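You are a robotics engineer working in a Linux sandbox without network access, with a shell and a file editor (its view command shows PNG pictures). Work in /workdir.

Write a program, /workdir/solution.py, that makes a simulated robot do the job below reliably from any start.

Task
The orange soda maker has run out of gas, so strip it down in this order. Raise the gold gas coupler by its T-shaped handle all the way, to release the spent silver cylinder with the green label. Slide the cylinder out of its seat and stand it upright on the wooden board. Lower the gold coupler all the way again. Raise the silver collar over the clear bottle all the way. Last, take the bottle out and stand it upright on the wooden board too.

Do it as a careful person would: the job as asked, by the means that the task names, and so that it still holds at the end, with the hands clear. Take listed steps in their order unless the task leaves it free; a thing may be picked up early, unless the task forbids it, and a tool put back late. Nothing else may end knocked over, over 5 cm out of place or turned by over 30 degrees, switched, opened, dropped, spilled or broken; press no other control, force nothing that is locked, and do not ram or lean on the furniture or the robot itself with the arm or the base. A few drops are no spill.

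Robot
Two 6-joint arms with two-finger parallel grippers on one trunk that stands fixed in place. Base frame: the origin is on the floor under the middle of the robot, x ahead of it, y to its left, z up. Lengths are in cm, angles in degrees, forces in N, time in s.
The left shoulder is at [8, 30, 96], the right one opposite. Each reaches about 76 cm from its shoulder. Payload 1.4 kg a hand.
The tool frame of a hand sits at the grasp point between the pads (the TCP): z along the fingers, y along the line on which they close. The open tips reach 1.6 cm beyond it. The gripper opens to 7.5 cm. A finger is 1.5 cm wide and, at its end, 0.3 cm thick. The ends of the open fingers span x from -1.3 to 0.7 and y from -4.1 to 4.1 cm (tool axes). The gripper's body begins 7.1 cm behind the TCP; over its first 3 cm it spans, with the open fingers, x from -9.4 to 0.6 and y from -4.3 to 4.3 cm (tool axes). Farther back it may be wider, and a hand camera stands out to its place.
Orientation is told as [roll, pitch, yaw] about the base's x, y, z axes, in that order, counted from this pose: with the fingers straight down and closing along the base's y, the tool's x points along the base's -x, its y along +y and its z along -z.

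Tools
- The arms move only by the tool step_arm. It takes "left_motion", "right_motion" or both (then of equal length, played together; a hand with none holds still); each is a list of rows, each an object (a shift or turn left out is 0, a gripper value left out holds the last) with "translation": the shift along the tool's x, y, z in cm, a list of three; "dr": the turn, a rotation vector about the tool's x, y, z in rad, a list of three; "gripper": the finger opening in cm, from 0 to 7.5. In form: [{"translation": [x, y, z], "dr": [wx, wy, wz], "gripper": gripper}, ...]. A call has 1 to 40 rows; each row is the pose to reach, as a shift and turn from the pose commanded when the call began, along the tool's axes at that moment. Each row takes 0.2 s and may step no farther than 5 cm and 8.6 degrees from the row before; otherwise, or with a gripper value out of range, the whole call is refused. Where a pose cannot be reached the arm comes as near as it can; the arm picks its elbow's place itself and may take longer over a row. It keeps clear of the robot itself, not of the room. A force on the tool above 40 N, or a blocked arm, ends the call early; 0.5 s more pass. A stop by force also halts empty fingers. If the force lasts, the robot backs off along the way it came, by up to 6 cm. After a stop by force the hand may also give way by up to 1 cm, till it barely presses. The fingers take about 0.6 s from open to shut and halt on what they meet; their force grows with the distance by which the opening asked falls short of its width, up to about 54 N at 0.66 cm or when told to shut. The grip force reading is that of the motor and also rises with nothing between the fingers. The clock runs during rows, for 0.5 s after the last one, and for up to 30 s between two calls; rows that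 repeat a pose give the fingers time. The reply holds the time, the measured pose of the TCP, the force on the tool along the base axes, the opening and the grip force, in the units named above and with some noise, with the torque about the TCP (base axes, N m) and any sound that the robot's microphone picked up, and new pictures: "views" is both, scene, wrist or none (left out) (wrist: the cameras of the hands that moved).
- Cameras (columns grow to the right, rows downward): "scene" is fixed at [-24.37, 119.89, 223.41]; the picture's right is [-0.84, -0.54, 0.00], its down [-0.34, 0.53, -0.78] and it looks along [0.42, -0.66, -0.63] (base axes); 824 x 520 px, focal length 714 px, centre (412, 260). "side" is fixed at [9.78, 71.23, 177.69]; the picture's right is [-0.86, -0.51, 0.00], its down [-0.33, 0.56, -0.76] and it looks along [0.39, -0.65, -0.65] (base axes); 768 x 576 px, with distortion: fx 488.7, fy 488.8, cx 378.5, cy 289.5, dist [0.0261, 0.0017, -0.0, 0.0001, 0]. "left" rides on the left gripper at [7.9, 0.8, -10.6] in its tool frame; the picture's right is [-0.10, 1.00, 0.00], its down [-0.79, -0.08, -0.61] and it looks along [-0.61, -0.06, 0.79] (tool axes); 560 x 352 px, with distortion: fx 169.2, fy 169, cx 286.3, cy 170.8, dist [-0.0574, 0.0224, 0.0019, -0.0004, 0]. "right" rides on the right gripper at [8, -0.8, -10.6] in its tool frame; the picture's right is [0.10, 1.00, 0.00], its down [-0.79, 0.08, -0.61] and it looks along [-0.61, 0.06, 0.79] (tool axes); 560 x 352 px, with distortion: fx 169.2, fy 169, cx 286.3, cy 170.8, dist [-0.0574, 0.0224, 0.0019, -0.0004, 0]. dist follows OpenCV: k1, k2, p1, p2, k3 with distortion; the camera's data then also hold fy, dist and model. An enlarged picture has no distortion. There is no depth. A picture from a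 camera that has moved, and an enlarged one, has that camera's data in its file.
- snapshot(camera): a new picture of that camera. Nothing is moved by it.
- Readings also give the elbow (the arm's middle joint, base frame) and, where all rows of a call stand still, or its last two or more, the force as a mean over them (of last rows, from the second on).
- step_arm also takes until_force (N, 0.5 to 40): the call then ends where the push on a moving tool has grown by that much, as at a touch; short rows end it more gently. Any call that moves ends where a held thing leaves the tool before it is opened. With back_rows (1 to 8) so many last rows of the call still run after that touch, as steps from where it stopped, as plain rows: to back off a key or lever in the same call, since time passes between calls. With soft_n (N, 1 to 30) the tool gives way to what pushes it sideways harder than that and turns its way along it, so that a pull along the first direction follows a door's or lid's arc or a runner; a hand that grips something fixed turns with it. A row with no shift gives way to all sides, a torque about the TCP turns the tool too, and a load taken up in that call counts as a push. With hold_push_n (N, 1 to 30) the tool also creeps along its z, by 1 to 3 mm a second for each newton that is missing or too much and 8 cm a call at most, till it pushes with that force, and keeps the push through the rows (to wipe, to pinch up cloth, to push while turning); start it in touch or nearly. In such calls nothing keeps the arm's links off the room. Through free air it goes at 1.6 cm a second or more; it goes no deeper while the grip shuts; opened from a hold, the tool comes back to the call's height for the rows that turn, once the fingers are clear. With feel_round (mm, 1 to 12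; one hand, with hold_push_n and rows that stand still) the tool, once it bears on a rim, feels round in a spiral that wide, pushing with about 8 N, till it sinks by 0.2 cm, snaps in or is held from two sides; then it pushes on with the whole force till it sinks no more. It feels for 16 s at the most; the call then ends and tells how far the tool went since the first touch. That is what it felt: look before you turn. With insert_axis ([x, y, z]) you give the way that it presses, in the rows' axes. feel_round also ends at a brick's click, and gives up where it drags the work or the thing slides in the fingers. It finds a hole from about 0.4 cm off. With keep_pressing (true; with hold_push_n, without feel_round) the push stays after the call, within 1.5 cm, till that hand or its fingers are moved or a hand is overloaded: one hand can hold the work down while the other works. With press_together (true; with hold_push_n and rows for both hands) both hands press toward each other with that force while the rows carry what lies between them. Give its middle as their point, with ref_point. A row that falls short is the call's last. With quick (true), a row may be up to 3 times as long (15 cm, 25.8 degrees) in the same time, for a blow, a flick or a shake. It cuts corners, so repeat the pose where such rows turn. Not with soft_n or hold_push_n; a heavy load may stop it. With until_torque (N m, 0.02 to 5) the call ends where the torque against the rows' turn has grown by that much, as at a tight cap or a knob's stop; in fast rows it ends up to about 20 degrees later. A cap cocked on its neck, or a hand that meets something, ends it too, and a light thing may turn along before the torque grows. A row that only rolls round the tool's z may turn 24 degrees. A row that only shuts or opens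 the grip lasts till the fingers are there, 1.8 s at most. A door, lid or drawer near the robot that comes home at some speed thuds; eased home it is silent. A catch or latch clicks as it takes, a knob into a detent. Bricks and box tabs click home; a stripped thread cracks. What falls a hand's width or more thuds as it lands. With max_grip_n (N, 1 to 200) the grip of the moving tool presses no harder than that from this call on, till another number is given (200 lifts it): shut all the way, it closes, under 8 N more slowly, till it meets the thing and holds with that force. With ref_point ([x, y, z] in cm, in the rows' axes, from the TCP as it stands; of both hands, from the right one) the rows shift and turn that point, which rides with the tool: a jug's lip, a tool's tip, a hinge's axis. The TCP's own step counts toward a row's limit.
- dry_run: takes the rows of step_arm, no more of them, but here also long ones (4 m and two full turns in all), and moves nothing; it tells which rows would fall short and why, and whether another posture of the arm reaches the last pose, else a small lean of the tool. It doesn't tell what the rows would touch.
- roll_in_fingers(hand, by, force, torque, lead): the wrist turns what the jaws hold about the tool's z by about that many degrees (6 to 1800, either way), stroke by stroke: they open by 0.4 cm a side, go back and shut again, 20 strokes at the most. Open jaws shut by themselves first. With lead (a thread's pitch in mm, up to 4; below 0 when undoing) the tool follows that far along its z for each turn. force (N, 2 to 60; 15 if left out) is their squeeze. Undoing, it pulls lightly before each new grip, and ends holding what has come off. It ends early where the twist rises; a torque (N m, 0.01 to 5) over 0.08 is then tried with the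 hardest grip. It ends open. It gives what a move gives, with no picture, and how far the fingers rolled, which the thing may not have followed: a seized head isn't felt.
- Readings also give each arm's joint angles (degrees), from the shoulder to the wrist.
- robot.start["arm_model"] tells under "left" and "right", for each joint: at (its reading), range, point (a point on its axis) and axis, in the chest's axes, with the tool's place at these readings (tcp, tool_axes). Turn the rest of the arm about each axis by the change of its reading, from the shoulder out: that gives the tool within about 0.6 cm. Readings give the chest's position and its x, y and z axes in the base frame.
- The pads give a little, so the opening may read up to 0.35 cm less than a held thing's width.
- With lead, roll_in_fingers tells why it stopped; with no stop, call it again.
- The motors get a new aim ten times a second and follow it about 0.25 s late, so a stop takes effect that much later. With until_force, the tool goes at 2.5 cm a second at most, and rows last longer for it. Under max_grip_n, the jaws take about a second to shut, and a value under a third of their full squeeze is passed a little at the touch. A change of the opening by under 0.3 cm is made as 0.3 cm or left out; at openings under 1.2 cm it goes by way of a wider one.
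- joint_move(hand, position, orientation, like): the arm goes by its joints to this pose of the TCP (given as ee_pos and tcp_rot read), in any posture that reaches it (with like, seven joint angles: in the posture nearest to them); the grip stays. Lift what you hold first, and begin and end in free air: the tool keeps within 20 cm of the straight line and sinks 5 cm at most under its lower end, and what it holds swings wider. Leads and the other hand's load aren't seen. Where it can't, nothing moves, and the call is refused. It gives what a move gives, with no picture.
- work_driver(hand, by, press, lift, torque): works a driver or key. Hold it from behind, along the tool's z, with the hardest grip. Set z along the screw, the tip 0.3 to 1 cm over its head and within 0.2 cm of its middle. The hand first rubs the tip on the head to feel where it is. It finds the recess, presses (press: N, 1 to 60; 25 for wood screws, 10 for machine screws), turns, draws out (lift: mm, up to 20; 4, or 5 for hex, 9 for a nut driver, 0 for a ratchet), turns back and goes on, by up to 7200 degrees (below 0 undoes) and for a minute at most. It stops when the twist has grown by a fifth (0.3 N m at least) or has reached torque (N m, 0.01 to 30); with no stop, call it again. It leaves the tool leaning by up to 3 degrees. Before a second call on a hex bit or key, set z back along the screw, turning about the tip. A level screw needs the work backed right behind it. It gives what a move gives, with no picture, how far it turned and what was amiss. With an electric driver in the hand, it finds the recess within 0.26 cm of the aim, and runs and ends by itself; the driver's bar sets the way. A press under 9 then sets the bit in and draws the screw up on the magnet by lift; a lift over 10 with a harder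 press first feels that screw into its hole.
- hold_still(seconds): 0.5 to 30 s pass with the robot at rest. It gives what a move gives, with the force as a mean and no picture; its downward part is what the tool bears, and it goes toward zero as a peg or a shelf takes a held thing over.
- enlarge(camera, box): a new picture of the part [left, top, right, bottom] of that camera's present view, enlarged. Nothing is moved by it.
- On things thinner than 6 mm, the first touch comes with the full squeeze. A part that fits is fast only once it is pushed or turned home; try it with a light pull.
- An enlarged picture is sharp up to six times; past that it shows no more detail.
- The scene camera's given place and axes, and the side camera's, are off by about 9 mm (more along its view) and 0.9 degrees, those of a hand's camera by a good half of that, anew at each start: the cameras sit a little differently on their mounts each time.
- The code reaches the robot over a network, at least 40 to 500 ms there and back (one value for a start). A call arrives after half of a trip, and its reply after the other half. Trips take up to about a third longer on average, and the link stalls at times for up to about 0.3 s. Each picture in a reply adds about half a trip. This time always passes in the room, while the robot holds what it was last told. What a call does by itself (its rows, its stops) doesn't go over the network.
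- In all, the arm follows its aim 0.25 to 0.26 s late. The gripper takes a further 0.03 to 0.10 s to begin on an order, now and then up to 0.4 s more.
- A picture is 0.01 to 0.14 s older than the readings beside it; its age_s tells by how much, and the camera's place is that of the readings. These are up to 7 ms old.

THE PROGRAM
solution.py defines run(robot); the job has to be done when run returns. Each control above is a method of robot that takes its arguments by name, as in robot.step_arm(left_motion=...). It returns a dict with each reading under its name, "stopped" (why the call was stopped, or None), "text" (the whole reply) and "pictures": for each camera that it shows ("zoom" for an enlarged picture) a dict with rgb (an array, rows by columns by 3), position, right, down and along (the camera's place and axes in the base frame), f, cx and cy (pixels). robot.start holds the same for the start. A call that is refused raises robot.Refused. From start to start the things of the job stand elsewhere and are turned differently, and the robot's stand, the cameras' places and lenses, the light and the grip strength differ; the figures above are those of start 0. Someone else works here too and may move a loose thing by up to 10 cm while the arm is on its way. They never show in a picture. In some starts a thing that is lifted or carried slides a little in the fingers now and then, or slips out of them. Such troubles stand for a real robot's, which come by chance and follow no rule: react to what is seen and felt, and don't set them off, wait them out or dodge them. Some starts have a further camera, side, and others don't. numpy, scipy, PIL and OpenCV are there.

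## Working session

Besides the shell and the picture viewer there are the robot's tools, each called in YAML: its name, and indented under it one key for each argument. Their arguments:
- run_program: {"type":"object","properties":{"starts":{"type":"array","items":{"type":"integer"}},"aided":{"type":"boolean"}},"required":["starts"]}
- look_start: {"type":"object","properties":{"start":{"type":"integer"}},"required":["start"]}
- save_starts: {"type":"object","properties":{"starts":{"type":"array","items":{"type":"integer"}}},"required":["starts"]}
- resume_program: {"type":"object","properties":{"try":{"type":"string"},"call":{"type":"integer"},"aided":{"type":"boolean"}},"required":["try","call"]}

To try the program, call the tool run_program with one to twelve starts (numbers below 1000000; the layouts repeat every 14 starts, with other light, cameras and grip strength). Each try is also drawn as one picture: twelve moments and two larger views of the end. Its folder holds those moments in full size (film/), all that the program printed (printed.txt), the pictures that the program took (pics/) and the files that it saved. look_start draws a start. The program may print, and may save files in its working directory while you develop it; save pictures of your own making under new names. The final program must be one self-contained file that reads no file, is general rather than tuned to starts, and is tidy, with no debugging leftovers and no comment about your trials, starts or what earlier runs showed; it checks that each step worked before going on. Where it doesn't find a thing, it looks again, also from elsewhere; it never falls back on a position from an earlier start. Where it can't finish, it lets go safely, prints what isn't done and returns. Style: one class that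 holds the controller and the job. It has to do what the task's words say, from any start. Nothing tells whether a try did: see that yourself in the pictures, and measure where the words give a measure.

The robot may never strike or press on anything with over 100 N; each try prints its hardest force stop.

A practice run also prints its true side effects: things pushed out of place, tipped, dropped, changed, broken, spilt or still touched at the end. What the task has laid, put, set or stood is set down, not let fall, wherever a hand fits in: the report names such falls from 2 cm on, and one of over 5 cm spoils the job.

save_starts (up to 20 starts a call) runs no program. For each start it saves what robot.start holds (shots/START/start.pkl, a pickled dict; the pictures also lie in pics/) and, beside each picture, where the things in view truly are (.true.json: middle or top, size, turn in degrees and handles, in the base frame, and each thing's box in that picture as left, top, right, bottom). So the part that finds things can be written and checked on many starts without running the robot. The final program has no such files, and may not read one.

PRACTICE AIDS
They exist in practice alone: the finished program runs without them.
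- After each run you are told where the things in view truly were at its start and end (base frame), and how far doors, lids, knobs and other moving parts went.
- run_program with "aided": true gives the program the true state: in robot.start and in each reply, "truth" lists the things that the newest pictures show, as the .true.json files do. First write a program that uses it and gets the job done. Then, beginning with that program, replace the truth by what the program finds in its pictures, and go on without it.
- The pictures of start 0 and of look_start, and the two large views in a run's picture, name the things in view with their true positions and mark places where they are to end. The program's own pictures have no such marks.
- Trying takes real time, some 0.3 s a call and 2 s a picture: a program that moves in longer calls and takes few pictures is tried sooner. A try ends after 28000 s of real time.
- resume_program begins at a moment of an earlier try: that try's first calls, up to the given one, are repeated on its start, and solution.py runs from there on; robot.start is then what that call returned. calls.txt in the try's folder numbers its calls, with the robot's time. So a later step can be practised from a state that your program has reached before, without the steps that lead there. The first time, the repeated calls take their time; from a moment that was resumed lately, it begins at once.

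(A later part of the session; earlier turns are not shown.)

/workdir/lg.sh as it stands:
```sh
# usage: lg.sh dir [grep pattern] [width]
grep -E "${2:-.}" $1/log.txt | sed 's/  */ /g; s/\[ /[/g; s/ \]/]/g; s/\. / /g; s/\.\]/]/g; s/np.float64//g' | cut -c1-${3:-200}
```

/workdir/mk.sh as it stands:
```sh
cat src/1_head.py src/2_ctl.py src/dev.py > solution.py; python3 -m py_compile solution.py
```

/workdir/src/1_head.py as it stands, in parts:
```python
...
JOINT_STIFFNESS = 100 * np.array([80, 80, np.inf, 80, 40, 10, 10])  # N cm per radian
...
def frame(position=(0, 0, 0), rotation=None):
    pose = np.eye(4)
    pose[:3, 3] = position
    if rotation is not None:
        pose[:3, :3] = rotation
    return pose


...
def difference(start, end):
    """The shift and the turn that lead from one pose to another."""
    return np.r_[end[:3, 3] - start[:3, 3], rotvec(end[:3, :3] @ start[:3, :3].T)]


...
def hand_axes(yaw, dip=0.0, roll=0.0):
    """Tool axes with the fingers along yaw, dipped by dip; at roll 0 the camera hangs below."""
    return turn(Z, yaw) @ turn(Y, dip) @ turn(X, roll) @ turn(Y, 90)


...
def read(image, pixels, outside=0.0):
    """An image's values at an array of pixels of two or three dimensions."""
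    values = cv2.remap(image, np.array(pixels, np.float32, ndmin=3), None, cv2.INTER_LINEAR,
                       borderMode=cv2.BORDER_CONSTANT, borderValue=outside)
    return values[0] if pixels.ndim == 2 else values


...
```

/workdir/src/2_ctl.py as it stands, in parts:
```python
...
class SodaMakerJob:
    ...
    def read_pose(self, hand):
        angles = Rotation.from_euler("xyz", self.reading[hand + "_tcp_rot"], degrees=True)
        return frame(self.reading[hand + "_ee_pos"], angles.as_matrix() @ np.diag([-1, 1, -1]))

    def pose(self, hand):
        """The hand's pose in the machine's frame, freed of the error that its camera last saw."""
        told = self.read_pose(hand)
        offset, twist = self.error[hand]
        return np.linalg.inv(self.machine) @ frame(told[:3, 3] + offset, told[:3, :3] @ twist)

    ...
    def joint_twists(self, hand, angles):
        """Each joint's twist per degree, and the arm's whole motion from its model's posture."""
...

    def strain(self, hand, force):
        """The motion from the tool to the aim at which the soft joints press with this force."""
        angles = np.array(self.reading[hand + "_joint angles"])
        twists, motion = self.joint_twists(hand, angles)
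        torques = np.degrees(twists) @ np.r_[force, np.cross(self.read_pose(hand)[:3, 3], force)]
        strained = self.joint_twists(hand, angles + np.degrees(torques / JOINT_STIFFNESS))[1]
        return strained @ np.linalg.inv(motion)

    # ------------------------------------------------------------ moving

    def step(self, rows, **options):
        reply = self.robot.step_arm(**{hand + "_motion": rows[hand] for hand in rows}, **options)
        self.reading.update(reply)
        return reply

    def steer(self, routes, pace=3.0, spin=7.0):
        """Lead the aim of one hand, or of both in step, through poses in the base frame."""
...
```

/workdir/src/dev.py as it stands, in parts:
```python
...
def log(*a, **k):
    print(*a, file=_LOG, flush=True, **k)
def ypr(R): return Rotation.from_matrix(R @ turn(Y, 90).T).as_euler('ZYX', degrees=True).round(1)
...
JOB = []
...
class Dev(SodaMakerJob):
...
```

```bash
cd /workdir && sh lg.sh runs/012_start1 '^(2[6-9]|3[0-8]) .* r ' 135; sh lg.sh runs/012_start1 '^(5[3-9]|[678][0-9]) ' 260 | sed 's/| m.* cyl/cyl/; s/ bot.*//'
```

```text
26 46s r n1 [-4.4 -8.5 29.8] [55 0 -90] lag [0.2 0.1 0.1] F[-3 0 0] w1.17 | m[58 -9]t0 y0 cp 0.0 col 4.5 cyl[0 -8.5 1.6]t0 bot[0 6.2 1.
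27 49s r n11 [-4.4 -8.6 29.9] [55 1 -91] lag [-0.4 0 1.9] F[3 0 0] w1.17 | m[58 -9]t0 y0 cp 0.01 col 4.5 cyl[0 -8.5 1.6]t0 bot[0 6.2 1.
28 52s r n11 [-4.4 -8.5 29.9] [55 1 -90] lag [-0.4 -0.1 2] F[5 -1 2] w1.17 | m[58 -9]t0 y0 cp 0.05 col 4.5 cyl[0 -8.5 1.6]t0 bot[0 6.2 
29 56s r n11 [-4.3 -8.6 30] [55 1 -90] lag [-0.4 0 1.9] F[3 0 0] w1.17 | m[58 -9]t0 y0 cp 0.12 col 4.5 cyl[0 -8.5 1.6]t0 bot[0 6.2 1.5]
30 59s r n11 [-4.3 -8.6 30.5] [55 1 -91] lag [-0.5 0 1.5] F[1 0 1] w1.14 | m[58 -9]t0 y0 cp 0.66 col 4.5 cyl[0 -8.5 1.6]t0 bot[0 6.2 1.
31 62s r n11 [-4.3 -8.7 31.5] [54 0 -91] lag [-0.5 0.1 1] F[5 2 2] w1.14 | m[58 -9.1]t0 y0 cp 1.67 col 4.5 cyl[0 -8.5 1.6]t0 bot[0 6.2 
32 65s r n11 [-4.3 -8.7 32.5] [54 0 -91] lag [-0.5 0.1 1] F[6 0 4] w1.14 | m[58 -9.2]t0 y0 cp 2.71 col 4.5 cyl[0 -8.5 1.6]t0 bot[0 6.2 
33 68s r n11 [-4.3 -8.8 33.8] [54 0 -91] lag [-0.6 0.2 0.8] F[4 1 4] w1.14 | m[58 -9.2]t0 y0 cp 3.98 col 4.5 cyl[0 -8.5 1.6]t0 bot[0 6.
34 71s r n11 [-4.5 -8.9 35] [54 0 -91] lag [-0.4 0.3 0.8] F[4 0 4] w1.17 | m[57.8 -9.5]t0 y0 cp 5.2 col 4.5 cyl[0 -8.5 1.6]t0 bot[0 6.2
35 74s r n11 [-4.5 -8.9 35.1] [54 1 -90] lag [-0.4 0.3 2] F[0 -2 0] w1.17 | m[57.8 -9.7]t0 y0 cp 5.2 col 4.5 cyl[-0.1 -8.5 1.6]t0 bot[0
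36 76s r n3 [-4.5 -9 35] [54 1 -90] lag [-0 0 0.1] F[-5 -2 -3] w1.17 | m[57.8 -9.7]t0 y0 cp 5.2 col 4.5 cyl[-0.1 -8.5 1.6]t0 bot[0 6.2 
37 77s r n1 [-4.5 -9 35.1] [54 1 -90] lag [0 0 0] F[-3 -1 -3] w2.97 | m[57.8 -9.7]t0 y0 cp 5.2 col 4.5 cyl[-0.1 -8.5 1.6]t0 bot[0 6.2 1
38 80s r n6 [-9 -15.4 35.4] [54 1 -90] lag [-0.3 -0 -0.1] F[6 0 3] w2.97 | m[57.8 -9.7]t0 y0 cp 5.2 col 4.5 cyl[-0.1 -8.5 1.6]t0 bot[0 
53 107s r n1 [-2.1 -11.8 15.7] [55 0 0] lag [-0 0.2 0.6] F[4 -1 -1] w7.50 cyl[-0.1 -8.5 1.6]t0
54 108s r n1 [-2.2 -11.8 15.7] [55 0 0] lag [-0.1 0.2 0.9] F[2 -1 -3] w7.50 cyl[-0.1 -8.5 1.6]t0
55 109s r n4 [-0.4 -8.5 17.1] [55 0 -1] lag [0.3 0.2 -0.2] F[-4 -1 0] w7.50 cyl[-0.1 -8.5 1.6]t0
56 111s r n2 [0 -8.5 16] [55 0 0] lag [0.2 0.2 -0.3] F[-7 0 0] w7.50 cyl[-0.1 -8.5 1.6]t0
57 113s r n1 [0.1 -8.4 16] [55 0 0] lag [0.2 0.1 -0.2] F[-1 -1 1] w5.79 cyl[-0.1 -8.5 1.6]t0
58 114s r n2 [0.1 -8.5 16] [55 0 0] lag [0 0 0.8] F[-1 0 -1] w5.79 cyl[-0.1 -8.5 1.6]t0
59 116s r n2 [0.1 -8.5 16.1] [55 0 0] lag [-0 0.1 1.5] F[-4 0 -5] w5.79 cyl[-0.1 -8.4 1.6]t0
60 117s r n2 [0.1 -8.5 16.1] [55 0 0] lag [-0 0.1 2.2] F[0 1 -5] w5.79 cyl[-0.1 -8.4 1.6]t0
61 118s r n2 [0.1 -8.5 16.1] [55 0 0] lag [-0.1 0.1 2.9] F[-1 0 -6] w5.79 cyl[-0.1 -8.4 1.6]t0
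62 120s r n2 [0.1 -8.4 16.2] [55 0 0] lag [-0.1 0 3.5] F[2 0 -7] w5.79 cyl[0 -8.4 1.6]t0
63 121s r n2 [0.1 -8.5 16.2] [55 1 0] lag [-0.2 0.2 4.3] F[2 -1 -9] w5.79 cyl[0 -8.4 1.6]t0
64 122s r n2 [0.2 -8.5 16.2] [54 1 0] lag [-0.2 0.1 4.9] F[1 0 -8] w5.79 cyl[0 -8.4 1.6]t1
65 124s r n2 [0.1 -8.4 16.3] [55 1 1] lag [-0.2 0.1 5.6] F[3 0 -9] w5.79 cyl[-0.1 -8.4 1.6]t1
66 125s r n2 [0.1 -8.5 16.3] [55 1 1] lag [-0.3 0.2 6.4] F[-1 1 -12] w5.79 cyl[-0.1 -8.5 1.7]t1
67 126s r n2 [0.2 -8.5 16.3] [54 1 1] lag [-0.5 0.2 7] F[1 0 -8] w5.79 cyl[0 -8.5 1.7]t1
68 128s r n2 [0.2 -8.5 16.4] [54 1 1] lag [-0.6 0.3 7.7] F[8 0 -10] w5.79 cyl[0 -8.5 1.7]t1
69 129s r n2 [0.2 -8.6 16.6] [54 1 1] lag [-0.7 0.4 8.2] F[3 0 -12] w5.79 cyl[0 -8.5 1.9]t1
70 130s r n2 [0.1 -8.6 17.2] [54 1 1] lag [-0.8 0.4 8.6] F[1 0 -13] w5.79 cyl[0 -8.6 2.4]t1
71 132s r n3 [0.1 -8.3 20.5] [56 0 2] lag [-1 0.2 8.8] F[-1 0 -13] w5.79 cyl[0.1 -8.2 5.7]t2
72 133s r n1 [0.2 -8.4 20.6] [56 0 2] lag [-1.2 0.1 8.9] F[6 0 -11] w5.79 cyl[0.1 -8.2 5.8]t2
73 134s r n1 [-0.1 -8.5 21.1] [55 0 0] lag [-1.1 0.1 8.5] F[7 -1 -9] w5.79 cyl[-0.2 -8.4 6.3]t1
74 135s r n1 [-0.1 -8.5 21.2] [55 0 0] lag [-1 0 8] F[10 1 -6] w5.79 cyl[-0.1 -8.4 6.5]t1
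75 138s r n9 [-2.8 -11.5 20.9] [53 15 -1] lag [-0.1 0.3 8.2] F[2 -1 -12] w5.79 cyl[-3.1 -11.7 6.1]t15
76 139s r n3 [-2.5 -11.4 20.8] [54 15 -1] lag [0.5 0.5 6.6] F[-6 0 -10] w5.79 cyl[-2.7 -11.6 6]t14
77 141s r n4 [-4.6 -15.2 20.4] [59 -4 -1] lag [-0.1 -0.1 4.5] F[0 1 -6] w5.79 cyl[-4.9 -14.9 5.9]t5
78 143s r n3 [-5.2 -15.8 17.5] [55 1 1] lag [-0.1 -0.2 5.5] F[9 -2 -9] w5.79 cyl[-5.5 -15.6 2.8]t2
79 144s r n1 [-5.2 -15.9 17.6] [55 0 1] lag [-0 -0.1 6.2] F[-2 2 -11] w5.79 cyl[-5.5 -15.7 3]t1
80 145s r n1 [-5 -15.9 18.2] [55 0 1] lag [-0.1 -0.1 6.4] F[-1 1 -14] w5.79 cyl[-5.3 -15.7 3.6]t1
81 146s r n1 [-5 -15.9 18.2] [55 0 1] lag [-0.1 -0.1 6.4] F[0 1 -13] w5.79 cyl[-5.3 -15.7 3.6]t1
82 149s r n11 [-11 -12.2 15.4] [14 6 -4] lag [0.3 0 9.3] F[5 -1 -8] w5.79 cyl[-11.4 -12.2 0.9]t6
83 151s r n3 [-10.5 -12.1 16.8] [12 4 0] lag [0.3 0.1 10.7] F[-6 -2 -11] w5.79 cyl[-11 -12 2.2]t3
84 152s r n2 [-10.2 -12 18.2] [12 2 0] lag [-0 0.1 10.8] F[-5 -1 -11] w5.79 cyl[-10.6 -11.9 3.6]t1
85 154s r n1 [-11 -12.1 14.5] [13 10 0] lag [0.4 0.1 14.6] F[0 0 -1] w5.76 !! stopped in row 1 (right hand): the arm was blocked; the commanded pose is now the measured one cyl[-11.5 -11.9 0.2]t8
```

```bash
cd /workdir && python3 - <<'E'
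s=open('src/2_ctl.py').read()
a=s.index("    def strain(self"); b=s.index("    # ------------------------------------------------------------ moving")
s=s[:a]+'''    def strained(self, hand, pose, force):
        """The aim that keeps the soft arm at a pose in the base frame while it presses with a force."""
        angles = np.array(self.reading[hand + "_joint angles"])
        twists, motion = self.joint_twists(hand, angles)
        tool = np.linalg.inv(motion) @ self.read_pose(hand)
        for _ in range(12):
            now = motion @ tool
            jacobian = np.c_[twists[:, :3] + np.cross(twists[:, 3:], now[:3, 3]), twists[:, 3:]]
            change = np.linalg.lstsq(jacobian.T, difference(now, pose), rcond=1e-4)[0]
            if np.abs(change).max() < 0.1:
                break
            angles = angles + change * min(1, 15 / np.abs(change).max())
            twists, motion = self.joint_twists(hand, angles)
        torques = np.degrees(jacobian[:, :3]) @ force
        yielded = self.joint_twists(hand, angles + np.degrees(torques / JOINT_STIFFNESS))[1]
        return yielded @ np.linalg.inv(motion) @ pose

'''+s[a:]
open('src/2_ctl.py','w').write(s)
E
cat > job.py <<'E'
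def run(robot):
    s=Dev.__new__(Dev); JOB.append(s); s.robot=robot; s.reading=dict(robot.start); h='right'
    s.error={k:(np.zeros(3),np.eye(3)) for k in s.SIDE}; s.machine=frame([58,-9,91]); s.aim={k:s.read_pose(k) for k in s.SIDE}
    R0=s.read_pose(h); log(s.pose(h)[:3,3],ypr(R0[:3,:3]))
    C=(s.strained(h,R0,Z)-R0)[2,3]; W=6.4/C; log('C',C,'W',W)
    s.aim[h]=s.strained(h,R0,W*Z)
    off=ypr(R0[:3,:3])-[55,0,0]; z=s.pose(h)[2,3]; rec=[]
    W=12.
    for (x,y,yaw) in((-9,-14,45),(-10.5,-8,35),(-10.5,0,35),(-10.5,8,40),(-10.5,14,45),(-10.5,20,48),(-10.5,26,50)):
        g=s.machine@frame([x,y,z+1],hand_axes(yaw+off[0],off[1],off[2]))
        for dz in(0,2,0):
            gg=frame(dz*Z)@g; a=s.strained(h,gg,W*Z)
            try: s.steer({h:[a]},pace=1.5,spin=4)
            except Setback as e: log('!!',e); return
            p=s.read_pose(h); log('     miss',difference(gg,p)[:3],np.degrees(difference(gg,p)[3:]).round(1),'lag %.2f'%np.linalg.norm(difference(p,a)[:3]))
            rec.append((a,p,s.reading[h+'_joint angles'])); pickle.dump(rec,open('rec.pkl','wb'))
        r=s.step({h:[{}]*2})
        if r['stopped']: return
E
cat src/1_head.py src/2_ctl.py src/dev.py job.py > solution.py
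```

```text
(no output)
```

resume_program:
  try: "runs/012_start1"
  call: 83
  aided: true

```text
start 1: the program ran to its end; ended at 157 s after 7 calls; force stops 0; side effects: soda gas is still touched; picture: runs/013_start1/film.png
truly, at the start (base frame, cm): gas coupler middle [55.7, -17.5, 121.3], slid to -0.0 (shut 0.0, open 5.2); gas cylinder middle [58.0, -17.5, 106.2], turned 180.0 degrees; wooden board middle [56.6, 26.9, 92.1], turned 179.0 degrees; soda maker collar middle [58.0, -1.6, 116.6], slid to 4.5 (shut 0.0, open 4.5); soda bottle middle [58.0, -2.8, 103.8], turned 180.0 degrees; dish cloth middle [53.2, -53.2, 91.1], its own corners [[43.8, -43.4, 91.1], [43.3, -62.1, 91.1], [62.1, -62.7, 91.1], [62.6, -44.1, 91.1]], 100% lying open; cutlery drawer middle [65.7, 23.0, 77.1], slid to 0.0 (shut 0.0, open 41.0); candle drawer middle [65.4, -42.0, 76.9], slid to 0.0 (shut 0.0, open 41.0); ice drawer middle [68.0, -43.0, 95.5], slid to 0.0 (shut 0.0, open 14.0); soda maker middle [58.0, -9.0, 109.5], turned 180.0 degrees; ice button middle [62.5, -37.0, 113.0], slid to -0.0 (shut 0.0, open 0.2); milk jug middle [60.3, 52.1, 96.0], turned -80.0 degrees; wrapping drawer middle [65.7, 23.0, 61.2], slid to 0.0 (shut 0.0, open 41.0)
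truly, at the end (base frame, cm): gas coupler middle [55.4, -18.1, 126.5], slid to 5.2 (shut 0.0, open 5.2); gas cylinder middle [45.9, -17.4, 104.9], turned 158.0 degrees; wooden board middle [56.6, 26.9, 92.1], turned 179.0 degrees; soda maker collar middle [57.8, -2.2, 116.6], slid to 4.5 (shut 0.0, open 4.5); soda bottle middle [57.8, -3.5, 103.8], turned 180.0 degrees; soda maker middle [57.7, -9.7, 109.5], turned 180.0 degrees; ice button middle [62.5, -37.0, 113.0], slid to -0.0 (shut 0.0, open 0.2); fizz button middle [57.8, -4.7, 128.3], slid to -0.0 (shut 0.0, open 0.2); old filter cartridge middle [78.0, -8.0, 116.9], turned -90.0 degrees; ice drawer middle [68.0, -43.0, 95.5], slid to 0.0 (shut 0.0, open 14.0); water filter middle [78.5, -8.0, 106.0], turned -90.0 degrees; ice maker middle [79.0, -43.0, 104.5], turned -90.0 degrees; dish cloth middle [53.2, -53.2, 91.1], its own corners [[43.8, -43.4, 91.1], [43.3, -62.1, 91.1], [62.1, -62.7, 91.1], [62.6, -44.1, 91.1]], 100% lying open; milk jug middle [60.3, 52.1, 96.0], turned -80.0 degrees; candle drawer middle [65.4, -42.0, 76.9], slid to 0.0 (shut 0.0, open 41.0)
truly, parts that move: gas coupler slides from 0 (shut) to 52 (open) mm: -0 at the start, -0 to 52 on the way, 52 at the end; soda maker collar slides from 0 (shut) to 45 (open) mm: 45 at the start, 45 to 45 on the way, 45 at the end; cutlery drawer slides from 0 (shut) to 410 (open) mm: 0 at the start, 0 to 0 on the way, 0 at the end; candle drawer slides from 0 (shut) to 410 (open) mm: 0 at the start, 0 to 0 on the way, 0 at the end; ice drawer slides from 0 (shut) to 140 (open) mm: 0 at the start, 0 to 0 on the way, 0 at the end; ice button slides from 0 (shut) to 2 (open) mm: -0 at the start, -0 to -0 on the way, -0 at the end; wrapping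 drawer slides from 0 (shut) to 410 (open) mm: 0 at the start, 0 to 0 on the way, 0 at the end; fizz button slides from 0 (shut) to 2 (open) mm: -0 at the start, -0 to -0 on the way, -0 at the end
```

```bash
cd /workdir && sed -n 78,87p runs/012_start1/calls.txt; sh lg.sh runs/013_start1 . 260 | sed 's/| m.* cyl/cyl/; s/ bot.*//'
```

```text
78 139.4 s step_arm
79 141.1 s step_arm
80 142.7 s step_arm
81 143.8 s step_arm
82 144.8 s step_arm
83 146.0 s step_arm
84 149.3 s step_arm
85 150.9 s step_arm
86 152.2 s step_arm
87 153.8 s step_arm
[-5.3 -16.75 18.13] [54 0.8 4.4]
C 0.4406893264536791 W 14.522702538548334
1 148s r n3 [-8.8 -14.2 18.2] [44 2 6] lag [-0.5 0.3 6.8] F[6 -2 -8] w5.79 cyl[-8.9 -13.3 3.7]t2
 miss [0.16 -0.2 -0.98] [0 1.6 -0.2] lag 6.83
2 149s r n2 [-9.2 -14.1 19.1] [44 3 6] lag [-0.3 0.3 7.9] F[2 -1 -12] w5.79 cyl[-9.3 -13.3 4.6]t3
 miss [-0.25 -0.12 -2] [0.2 2.8 -0.5] lag 7.88
3 150s r n2 [-9.3 -14.1 18.8] [44 2 5] lag [-0.1 0.2 6.2] F[3 -1 -5] w5.79 cyl[-9.3 -13.3 4.3]t2
 miss [-0.27 -0.13 -0.35] [-0 1.3 -0.4] lag 6.17
4 152s r n2 [-9.3 -14.1 18.7] [44 2 5] lag [-0 0.2 6.2] F[-1 0 -6] w5.79 cyl[-9.3 -13.3 4.3]t2
5 154s r n5 [-10.5 -8.2 17.1] [34 4 5] lag [-0.4 0.2 9.2] F[3 -1 -9] w5.79 cyl[-10.6 -7.4 2.6]t3
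 miss [0.01 -0.25 -1.99] [-1.1 3.3 0.1] lag 9.21
6 155s r n2 [-10.9 -8.3 18] [34 5 6] lag [-0.3 0.3 10.4] F[4 -1 -10] w5.79 cyl[-11 -7.5 3.5]t5
 miss [-0.37 -0.32 -3.1] [-1.4 4.5 -0.5] lag 10.38
7 157s r n2 [-11.6 -8.5 14.5] [34 10 8] lag [0.7 0.5 11.9] F[0 0 -1] w5.76 !! stopped in row 2 (right hand): the arm was blocked; the commanded pose is now the measured one cyl[-11.8 -7.7 0.3]t9
!! stopped in row 2 (right hand): the arm was blocked; the commanded pose is now the measured one
```

```bash
cd /workdir && cat src/1_head.py
```

```text
"""Strip down the soda maker: gas coupler up, cylinder onto the board, coupler down,
collar up, bottle onto the board.

Things are found by fitting the outlines of solid models to the pictures. The job is
planned in the machine's frame: the origin lies on the worktop under the machine's middle,
x points away from the robot, y towards the bottle's side and z up. Lengths are in cm.
"""
import re

import cv2
import numpy as np
from scipy.linalg import expm
from scipy.spatial import ConvexHull
from scipy.spatial.transform import Rotation

X, Y, Z = np.eye(3)

# The things of the job, in the machine's frame.
PLATE_TOP = 1.6
CYLINDER_SEAT = np.array([0.0, -8.5, PLATE_TOP])
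BOTTLE_SEAT = np.array([0.0, 6.2, PLATE_TOP])
CUP_DEPTH = 4.0
CYLINDER_HEIGHT = 27.2
BOARD_SIZE = np.array([36.0, 25.0, 2.2])
TRAVEL = {"coupler": 5.2, "collar": 4.5}
USUAL_WORKTOP = 91.0
WIDTH = {"coupler": 1.15, "collar": 1.15, "column": 5.25, "cylinder": 5.8, "bottle": 4.05}
GRASP_HEIGHT = {"cylinder": 14.4, "bottle": 21.2}
SQUEEZE = {"bottle": 25}

# Outline of one open finger as the hand's camera sees it, in the tool's frame.
FINGER_OUTLINE = np.array([[-3.65, 3.75, -3.0], [-2.35, 3.75, -1.0], [-0.61, 3.75, 1.29],
                           [0.5, 3.75, 1.23], [0.55, 3.95, 1.23], [0.6, 4.13, 0.0],
                           [0.6, 4.41, -1.5], [0.6, 5.05, -3.0]])
OPEN = 7.5
JOINT_STIFFNESS = 100 * np.array([80, 80, np.inf, 80, 40, 10, 10])  # N cm per radian
GOOD_FIT = 0.45


class Setback(Exception):
    """A step did not go as planned and has to be begun anew."""


# ---------------------------------------------------------------- geometry

def frame(position=(0, 0, 0), rotation=None):
    pose = np.eye(4)
    pose[:3, 3] = position
    if rotation is not None:
        pose[:3, :3] = rotation
    return pose


def apply(pose, points):
    return np.asarray(points, float) @ pose[:3, :3].T + pose[:3, 3]


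def turn(axis, degrees):
    return Rotation.from_rotvec(np.radians(degrees) * np.asarray(axis, float)).as_matrix()


def rotvec(rotation):
    return Rotation.from_matrix(rotation).as_rotvec()


def difference(start, end):
    """The shift and the turn that lead from one pose to another."""
    return np.r_[end[:3, 3] - start[:3, 3], rotvec(end[:3, :3] @ start[:3, :3].T)]


def nudged(pose, change):
    return frame(pose[:3, 3] + change[:3], Rotation.from_rotvec(change[3:]).as_matrix() @ pose[:3, :3])


def row(step):
    return {"translation": step[:3, 3].tolist(), "dr": rotvec(step[:3, :3]).tolist()}


def hand_axes(yaw, dip=0.0, roll=0.0):
    """Tool axes with the fingers along yaw, dipped by dip; at roll 0 the camera hangs below."""
    return turn(Z, yaw) @ turn(Y, dip) @ turn(X, roll) @ turn(Y, 90)


def shifts(spread, axes=(X, Y, Z)):
    """Twists of the shifts that a fit may make, each as long as its likely size."""
    return [np.r_[spread * axis, 0, 0, 0] for axis in axes]


def turns(degrees, pivot, axes=(X, Y, Z)):
    """Twists of the turns about a pivot that a fit may make."""
    return [np.radians(degrees) * np.r_[np.cross(pivot, axis), axis] for axis in axes]


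def motion_of(twist):
    matrix = np.zeros((4, 4))
    matrix[:3, :3] = np.cross(np.eye(3), twist[3:])
    matrix[:3, 3] = twist[:3]
    return expm(matrix)


# ---------------------------------------------------------------- solid models

def solid(points, colour=None):
    """A convex solid; one with a colour guides the coarse search of a fit."""
    planes = np.unique(ConvexHull(points).equations.round(4), axis=0)
    return {"points": np.asarray(points, float), "planes": planes, "colour": colour}


def box(low, high, radius, colour=None):
    low, high = np.array(low, float), np.array(high, float)
    octant = np.sin(np.pi / 8 * np.array([[i, j, 4 - i - j] for i in range(5) for j in range(5 - i)]))
    octant /= np.linalg.norm(octant, axis=1, keepdims=True)
    corner = (high - low) / 2 - radius + radius * octant
    signs = [(a, b, c) for a in (-1, 1) for b in (-1, 1) for c in (-1, 1)]
    return solid(np.vstack([(low + high) / 2 + corner * sign for sign in signs]), colour)


def lathe(profile, colour=None):
    """A round solid about z, from pairs of radius and height."""
    angle = np.linspace(0, 2 * np.pi, 32, endpoint=False)
    ring = np.c_[np.cos(angle), np.sin(angle), 0 * angle]
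    return solid(np.vstack([radius * ring + height * Z for radius, height in profile]), colour)


def placed(solids, pose):
    inverse = np.linalg.inv(pose)
    return [dict(s, points=apply(pose, s["points"]), planes=s["planes"] @ inverse) for s in solids]


BODY = [box([-4.5, -4.5, 1.6], [4.5, 0.75, 31.6], 1.1, "orange"),
        box([-5.17, -4.5, 31.55], [5.17, 11.15, 37.0], 1.7, "orange"),
        box([-7.0, -12.5, 0.0], [7.0, 12.5, PLATE_TOP], 0.5),
        box([-1.56, -10.1, 36.1], [1.56, -4.6, 37.0], 0.2),
        *placed([lathe([(3.38, 0.0), (3.38, CUP_DEPTH)])], frame(CYLINDER_SEAT))]
SLIDERS = {"coupler": [box([-7.96, -9.57, 29.25], [-1.4, -7.43, 30.35], 0.4, "black"),
                       *placed([lathe([(1.38, 26.25), (1.38, 28.8)])], frame(CYLINDER_SEAT))],
           "collar": [box([-1.8, 8.8, 24.77], [1.8, 13.5, 25.86], 0.4, "black"),
                      *placed([lathe([(2.5, 22.7), (2.7, 23.0), (2.7, 24.75), (2.5, 25.05)])],
                              frame(BOTTLE_SEAT))]}
LOOSE = {"cylinder": [lathe([(2.92, 8.0), (2.92, 15.5)], "green"),
                      lathe([(2.9, 0.0), (2.9, 22.0), (1.24, 25.05)]),
                      lathe([(0.85, 25.05), (0.85, CYLINDER_HEIGHT)])],
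         "bottle": [lathe([(3.9, 0.0), (3.9, 14.05), (2.04, 20.5)]),
                    lathe([(2.04, 20.5), (2.04, 22.5)])]}
BOARD = [box(BOARD_SIZE * [-0.5, -0.5, 0], BOARD_SIZE * [0.5, 0.5, 1], 0.6, "wood")]


def gripper_hulls(opening):
    """Corner points of the two fingers and of the gripper's body, in the tool's frame."""
    finger = np.array([[0.7, 0, 1.4], [-0.7, 0, 1.4], [0.7, 0.3, 1.4], [0.7, 2.7, -5.5],
                       [0.7, 0, -6], [-6, 0, -6], [-6, 1.5, -6]]) + opening / 2 * Y
    body = [[x, y, z] for x in (-9.4, -0.5) for y in (-5, 5) for z in (-6, -12)]
    return [finger, finger * [1, -1, 1], np.array(body, float)]


# ---------------------------------------------------------------- pictures

def ramp(value, low, high):
    return np.clip((value - low) / (high - low), 0, 1)


def make_view(picture):
    """A picture with its camera's pose and with a map for each colour that is looked for."""
    rgb = cv2.GaussianBlur(picture["rgb"].astype(np.float32), (0, 0), 0.7)
    red, green, blue = np.moveaxis(rgb, 2, 0)
    log = np.log(rgb + 15)
    light = log.mean(axis=2)
    usual = np.median(light)
    redness = (red - green) / (red + 10)
    yellowness = np.log((green + 8) / (blue + 8)) - 0.6 * np.log((red + 8) / (green + 8))
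    axes = np.column_stack([picture["right"], picture["down"], picture["along"]])
    return {"pose": frame(picture["position"], Rotation.from_matrix(axes).as_matrix()),
            "focal": np.array([picture["f"], picture.get("fy", picture["f"])]),
            "centre": np.array([picture["cx"], picture["cy"]]) - 0.5,
            "dist": picture.get("dist", np.zeros(5)),
            "log": log,
            "clear": np.ones(light.shape, np.float32),
            "orange": ramp(redness, 0.33, 0.55),
            "green": ramp((np.minimum(green, 1.4 * blue) - red) / (green + 10), 0.05, 0.35),
            "wood": (ramp(yellowness, 0.1, 0.3) * ramp(light - usual, -0.5, -0.1)
                     * ramp(redness, 0.52, 0.42)),
            "black": ramp(light - usual, 0.3, -0.9) * ramp(redness, 0.5, 0.3)}


def in_camera(view, points):
    return (points - view["pose"][:3, 3]) @ view["pose"][:3, :3]


def project(view, points):
    local = in_camera(view, points)
    x, y = np.clip(local[:, :2] / np.maximum(local[:, 2:], 0.1), -3, 3).T
    k1, k2, p1, p2, k3 = view["dist"]
    r2 = x * x + y * y
    gain = 1 + r2 * (k1 + r2 * (k2 + r2 * k3))
    bent = np.c_[x * gain + 2 * p1 * x * y + p2 * (r2 + 2 * x * x),
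                 y * gain + 2 * p2 * x * y + p1 * (r2 + 2 * y * y)]
    return bent * view["focal"] + view["centre"]


def read(image, pixels, outside=0.0):
    """An image's values at an array of pixels of two or three dimensions."""
    values = cv2.remap(image, np.array(pixels, np.float32, ndmin=3), None, cv2.INTER_LINEAR,
                       borderMode=cv2.BORDER_CONSTANT, borderValue=outside)
    return values[0] if pixels.ndim == 2 else values


def hidden(points, eye, blocker, margin):
    """Which points lie in or behind a solid, grown by a margin, as seen from the eye."""
    normals, offsets = blocker["planes"][:, :3], blocker["planes"][:, 3]
    slope = (points - eye) @ normals.T
    crossing = (margin - offsets - normals @ eye) / np.where(np.abs(slope) < 1e-9, 1e-9, slope)
    enter = np.where(slope < 0, crossing, -np.inf).max(axis=1)
    leave = np.where(slope > 0, crossing, np.inf).min(axis=1)
    return (enter < leave) & (enter < 1) & (leave > 0)


def outline(view, solids, blockers=(), spacing=0.5):
    """The visible points of the solids' outlines, their directions and their colours."""
    eye = view["pose"][:3, 3]
    points, tangents, colours = [np.zeros((0, 3))], [np.zeros((0, 3))], []
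    for part in solids:
        local = in_camera(view, part["points"])
        ahead = local[:, 2] > 1
        if ahead.sum() < 8:
            continue
        corners = part["points"][ahead][ConvexHull(local[ahead, :2] / local[ahead, 2:]).vertices]
        sides = np.roll(corners, -1, axis=0) - corners
        lengths = np.linalg.norm(sides, axis=1)
        ends = np.cumsum(lengths)
        along = np.arange(spacing / 2, ends[-1], spacing)
        side = np.searchsorted(ends, along)
        tangent = sides[side] / lengths[side, None]
        point = corners[side] + tangent * (along - ends[side] + lengths[side])[:, None]
        seen = read(view["clear"], project(view, point)) > 0.99
        for other in [*solids, *blockers]:
            if other is not part and seen.any():
                margin = -0.1 if part["colour"] == "green" else 0.1
                seen[seen] = ~hidden(point[seen], eye, other, margin)
        points.append(point[seen])
        tangents.append(tangent[seen])
        colours += [part["colour"]] * int(seen.sum())
    return np.vstack(points), np.vstack(tangents), np.array(colours, object)


def linearise(view, points, tangents, twists):
    """Pixels, outward normals, pixels per cm and the pixels' change under each twist."""
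    pixels = project(view, points)
    along = project(view, points + 0.01 * tangents) - pixels
    normals = along[:, ::-1] * [1, -1] / np.maximum(np.linalg.norm(along, axis=1, keepdims=True), 1e-9)
    scale = view["focal"][0] / in_camera(view, points)[:, 2]
    change = [(project(view, points + 1e-3 * (t[:3] + np.cross(t[3:], points))) - pixels) / 1e-3
              for t in twists]
    return pixels, normals, scale, np.array(change)


def search_colours(view, outline_, twists, amounts, spread, band):
    """The step in the twists that best puts each colour inside its outline and not outside."""
    points, tangents, colours = outline_
    pixels, normals, scale, change = linearise(view, points, tangents, twists)
    reach = np.maximum(band * scale, 1.5)
    maps = {}
    for colour in set(colours) - {None}:
        blurred = cv2.GaussianBlur(view[colour], (0, 0), 0.6 * float(np.median(reach)))
        maps[colour] = np.where(view["clear"] > 0, blurred, np.nan).astype(np.float32)
    random = np.random.default_rng(0)
    mean, cover = np.zeros(len(twists)), spread ** 2 * np.eye(len(twists))
    for _ in range(8):
        steps = random.multivariate_normal(mean, cover, 400)
        score = -0.002 * len(points) * ((amounts + steps) ** 2).sum(axis=1) / np.sqrt(len(twists))
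        for colour, image in maps.items():
            own = colours == colour
            moved = pixels[own] + np.tensordot(steps, change[:, own], 1)
            out = normals[own] * reach[own, None]
            score += np.nansum(read(image, moved - out, np.nan) - read(image, moved + out, np.nan), axis=1)
        best = steps[np.argsort(score)[-40:]]
        mean, cover = best.mean(axis=0), 0.15 * cover + np.atleast_2d(np.cov(best.T))
    return mean


def nearest_edges(view, pixels, normals, window, darker_inside=False):
    """For each pixel: how far along its normal the strongest edge lies, and whether there is one."""
    ticks = np.linspace(-1, 1, 25)
    line = pixels[:, None] + (window[:, None] * ticks)[..., None] * normals[:, None]
    step = read(view["log"], line + normals[:, None]) - read(view["log"], line - normals[:, None])
    strength = step.mean(axis=2) * np.sqrt(3) if darker_inside else np.linalg.norm(step, axis=2)
    peak = np.argmax(strength * (1 - 0.3 * ticks ** 2), axis=1)
    inner = np.clip(peak, 1, len(ticks) - 2)
    before, top, after = (strength[np.arange(len(peak)), inner + k] for k in (-1, 0, 1))
    fine = np.clip(0.5 * (before - after) / np.minimum(before - 2 * top + after, -1e-6), -0.5, 0.5)
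    return window * (ticks[inner] + fine * (ticks[1] - ticks[0])), (peak == inner) & (top > 0.1)


def fit(view, trace, twists, bands=(1.2, 0.5), windows=(0.6, 0.45, 0.3, 0.3, 0.25), darker_inside=False):
    """Move a model by the given twists until its outline lies on the picture's edges.

    trace(view) gives the model's outline. Returns the model's motion and the share of the
    outline that then has an edge right on it.
    """
    twists = np.array(twists)
    amounts, share = np.zeros(len(twists)), 0.0
    for stage, size in enumerate([*bands, *windows]):
        moved = dict(view, pose=motion_of(-amounts @ twists) @ view["pose"])
        points, tangents, colours = trace(moved)
        if len(points) < 12:
            return np.eye(4), 0.0
        if stage < len(bands):
            amounts += search_colours(moved, (points, tangents, colours), twists, amounts,
                                      1.3 if stage == 0 else 0.5, size)
            continue
        pixels, normals, scale, change = linearise(moved, points, tangents, twists)
        window = np.maximum(size * scale, 2.0 + 2 * size)
        offset, found = nearest_edges(moved, pixels, normals, window, darker_inside)
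        slopes = (change * normals).sum(axis=2).T
        step = np.zeros(len(twists))
        for _ in range(4):
            misfit = (offset - slopes @ step) / (0.4 * window)
            weight = found / (1 + misfit ** 2) ** 2 / (0.8 ** 2 + (0.1 * scale) ** 2)
            step = np.linalg.solve(slopes.T @ (slopes * weight[:, None]) + np.eye(len(twists)),
                                   slopes.T @ (weight * offset) - amounts)
        amounts += step
        share = np.mean(found & (np.abs(offset - slopes @ step) < np.maximum(0.12 * scale, 0.8)))
    return motion_of(amounts @ twists), share


def fit_solids(view, solids, twists, blockers=(), **stages):
    return fit(view, lambda moved: outline(moved, solids, blockers), twists, **stages)


def best_fit(view, solids, twists, blockers=()):
    """The best of the fits that begin with a wide, a narrow and no search for the colours."""
    return max((fit_solids(view, solids, twists, blockers, bands=bands) for bands in ((), (0.5,), (1.2, 0.5))),
               key=lambda result: result[1])


def finger_outline(_view):
    """Points along the outlines of both open fingers, in the tool's frame."""
    sides = np.diff(FINGER_OUTLINE, axis=0)
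    points = np.vstack([FINGER_OUTLINE[:-1] + share * sides for share in np.arange(0.1, 1, 0.2)])
    tangents = np.tile(sides / np.linalg.norm(sides, axis=1, keepdims=True), (5, 1))
    return (np.vstack([points, points * [1, -1, 1]]), np.vstack([tangents, tangents * [-1, 1, -1]]),
            np.array(["black"] * 2 * len(points), object))


def mask_gripper(view, mount, opening):
    """Mark the part of a hand camera's picture that its own gripper covers."""
    own = dict(view, pose=mount)
    for corners in gripper_hulls(opening):
        hull = cv2.convexHull(project(own, corners).round().astype(np.int32))
        cv2.fillConvexPoly(view["clear"], hull, 0.0)
    view["clear"] = cv2.erode(view["clear"], np.ones((7, 7)), borderValue=0.0)


def search_machine(view):
    """The machine's likeliest pose in the base frame, and how well it fits the picture."""
    spots = np.array([[x, y, USUAL_WORKTOP] for x in np.arange(30, 95, 2.0) for y in np.arange(-55, 55, 2.0)])
    inside = np.array([[x, -2, z] for x in (-3, 3) for z in range(6, 32, 4)]
                      + [[x, y, 35] for x in (-3, 0, 3) for y in range(-3, 11, 3)])
    score = sum(read(view["orange"], project(view, spots + point)) for point in inside)
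    results = []
    for _ in range(3):
        spot = spots[np.argmax(score)]
        score[np.linalg.norm(spots - spot, axis=1) < 10] = 0
        twists = shifts(3, (X, Y)) + shifts(1.5, [Z]) + turns(10, spot, [Z]) + turns(0.6, spot)
        motion, share = fit_solids(view, placed(BODY[:2], frame(spot)), twists,
                                   placed(LOOSE["bottle"], frame(spot + BOTTLE_SEAT))
                                   + placed(LOOSE["cylinder"], frame(spot + CYLINDER_SEAT)),
                                   bands=(2.0, 1.0, 0.5))
        pose = motion @ frame(spot)
        results.append((share * np.mean(read(view["orange"], project(view, apply(pose, inside)))), pose))
    quality, pose = max(results, key=lambda result: result[0])
    return pose, quality


def search_board(view, blockers):
    """The board's likeliest pose in the machine's frame, and how well it fits the picture."""
    xs, ys = np.arange(-45.0, 45), np.arange(-40.0, 95)
    grid = np.array([[x, y, BOARD_SIZE[2]] for x in xs for y in ys])
    wood = read(view["wood"], project(view, grid)).reshape(len(xs), len(ys))
    offsets = np.stack(np.meshgrid(*[np.arange(-26.0, 27)] * 2, indexing="ij"), axis=2)
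    best = (-np.inf, None)
    for yaw in range(0, 180, 6):
        beyond = (np.abs(offsets @ turn(Z, yaw)[:2, :2]) - BOARD_SIZE[:2] / 2).max(axis=2)
        kernel = (beyond < 0) - 1.0 * ((beyond > 0) & (beyond < 4))
        score = cv2.filter2D(wood, -1, kernel, borderType=cv2.BORDER_CONSTANT) / np.prod(BOARD_SIZE[:2])
        i, j = np.unravel_index(np.argmax(score), score.shape)
        if score[i, j] > best[0]:
            best = (score[i, j], frame([xs[i], ys[j], 0], turn(Z, yaw)))
    cover, pose = best
    motion, share = fit_solids(view, placed(BOARD, pose), shifts(2, (X, Y)) + turns(5, pose[:3, 3], [Z]),
                               blockers)
    return motion @ pose, min(cover, share)
```

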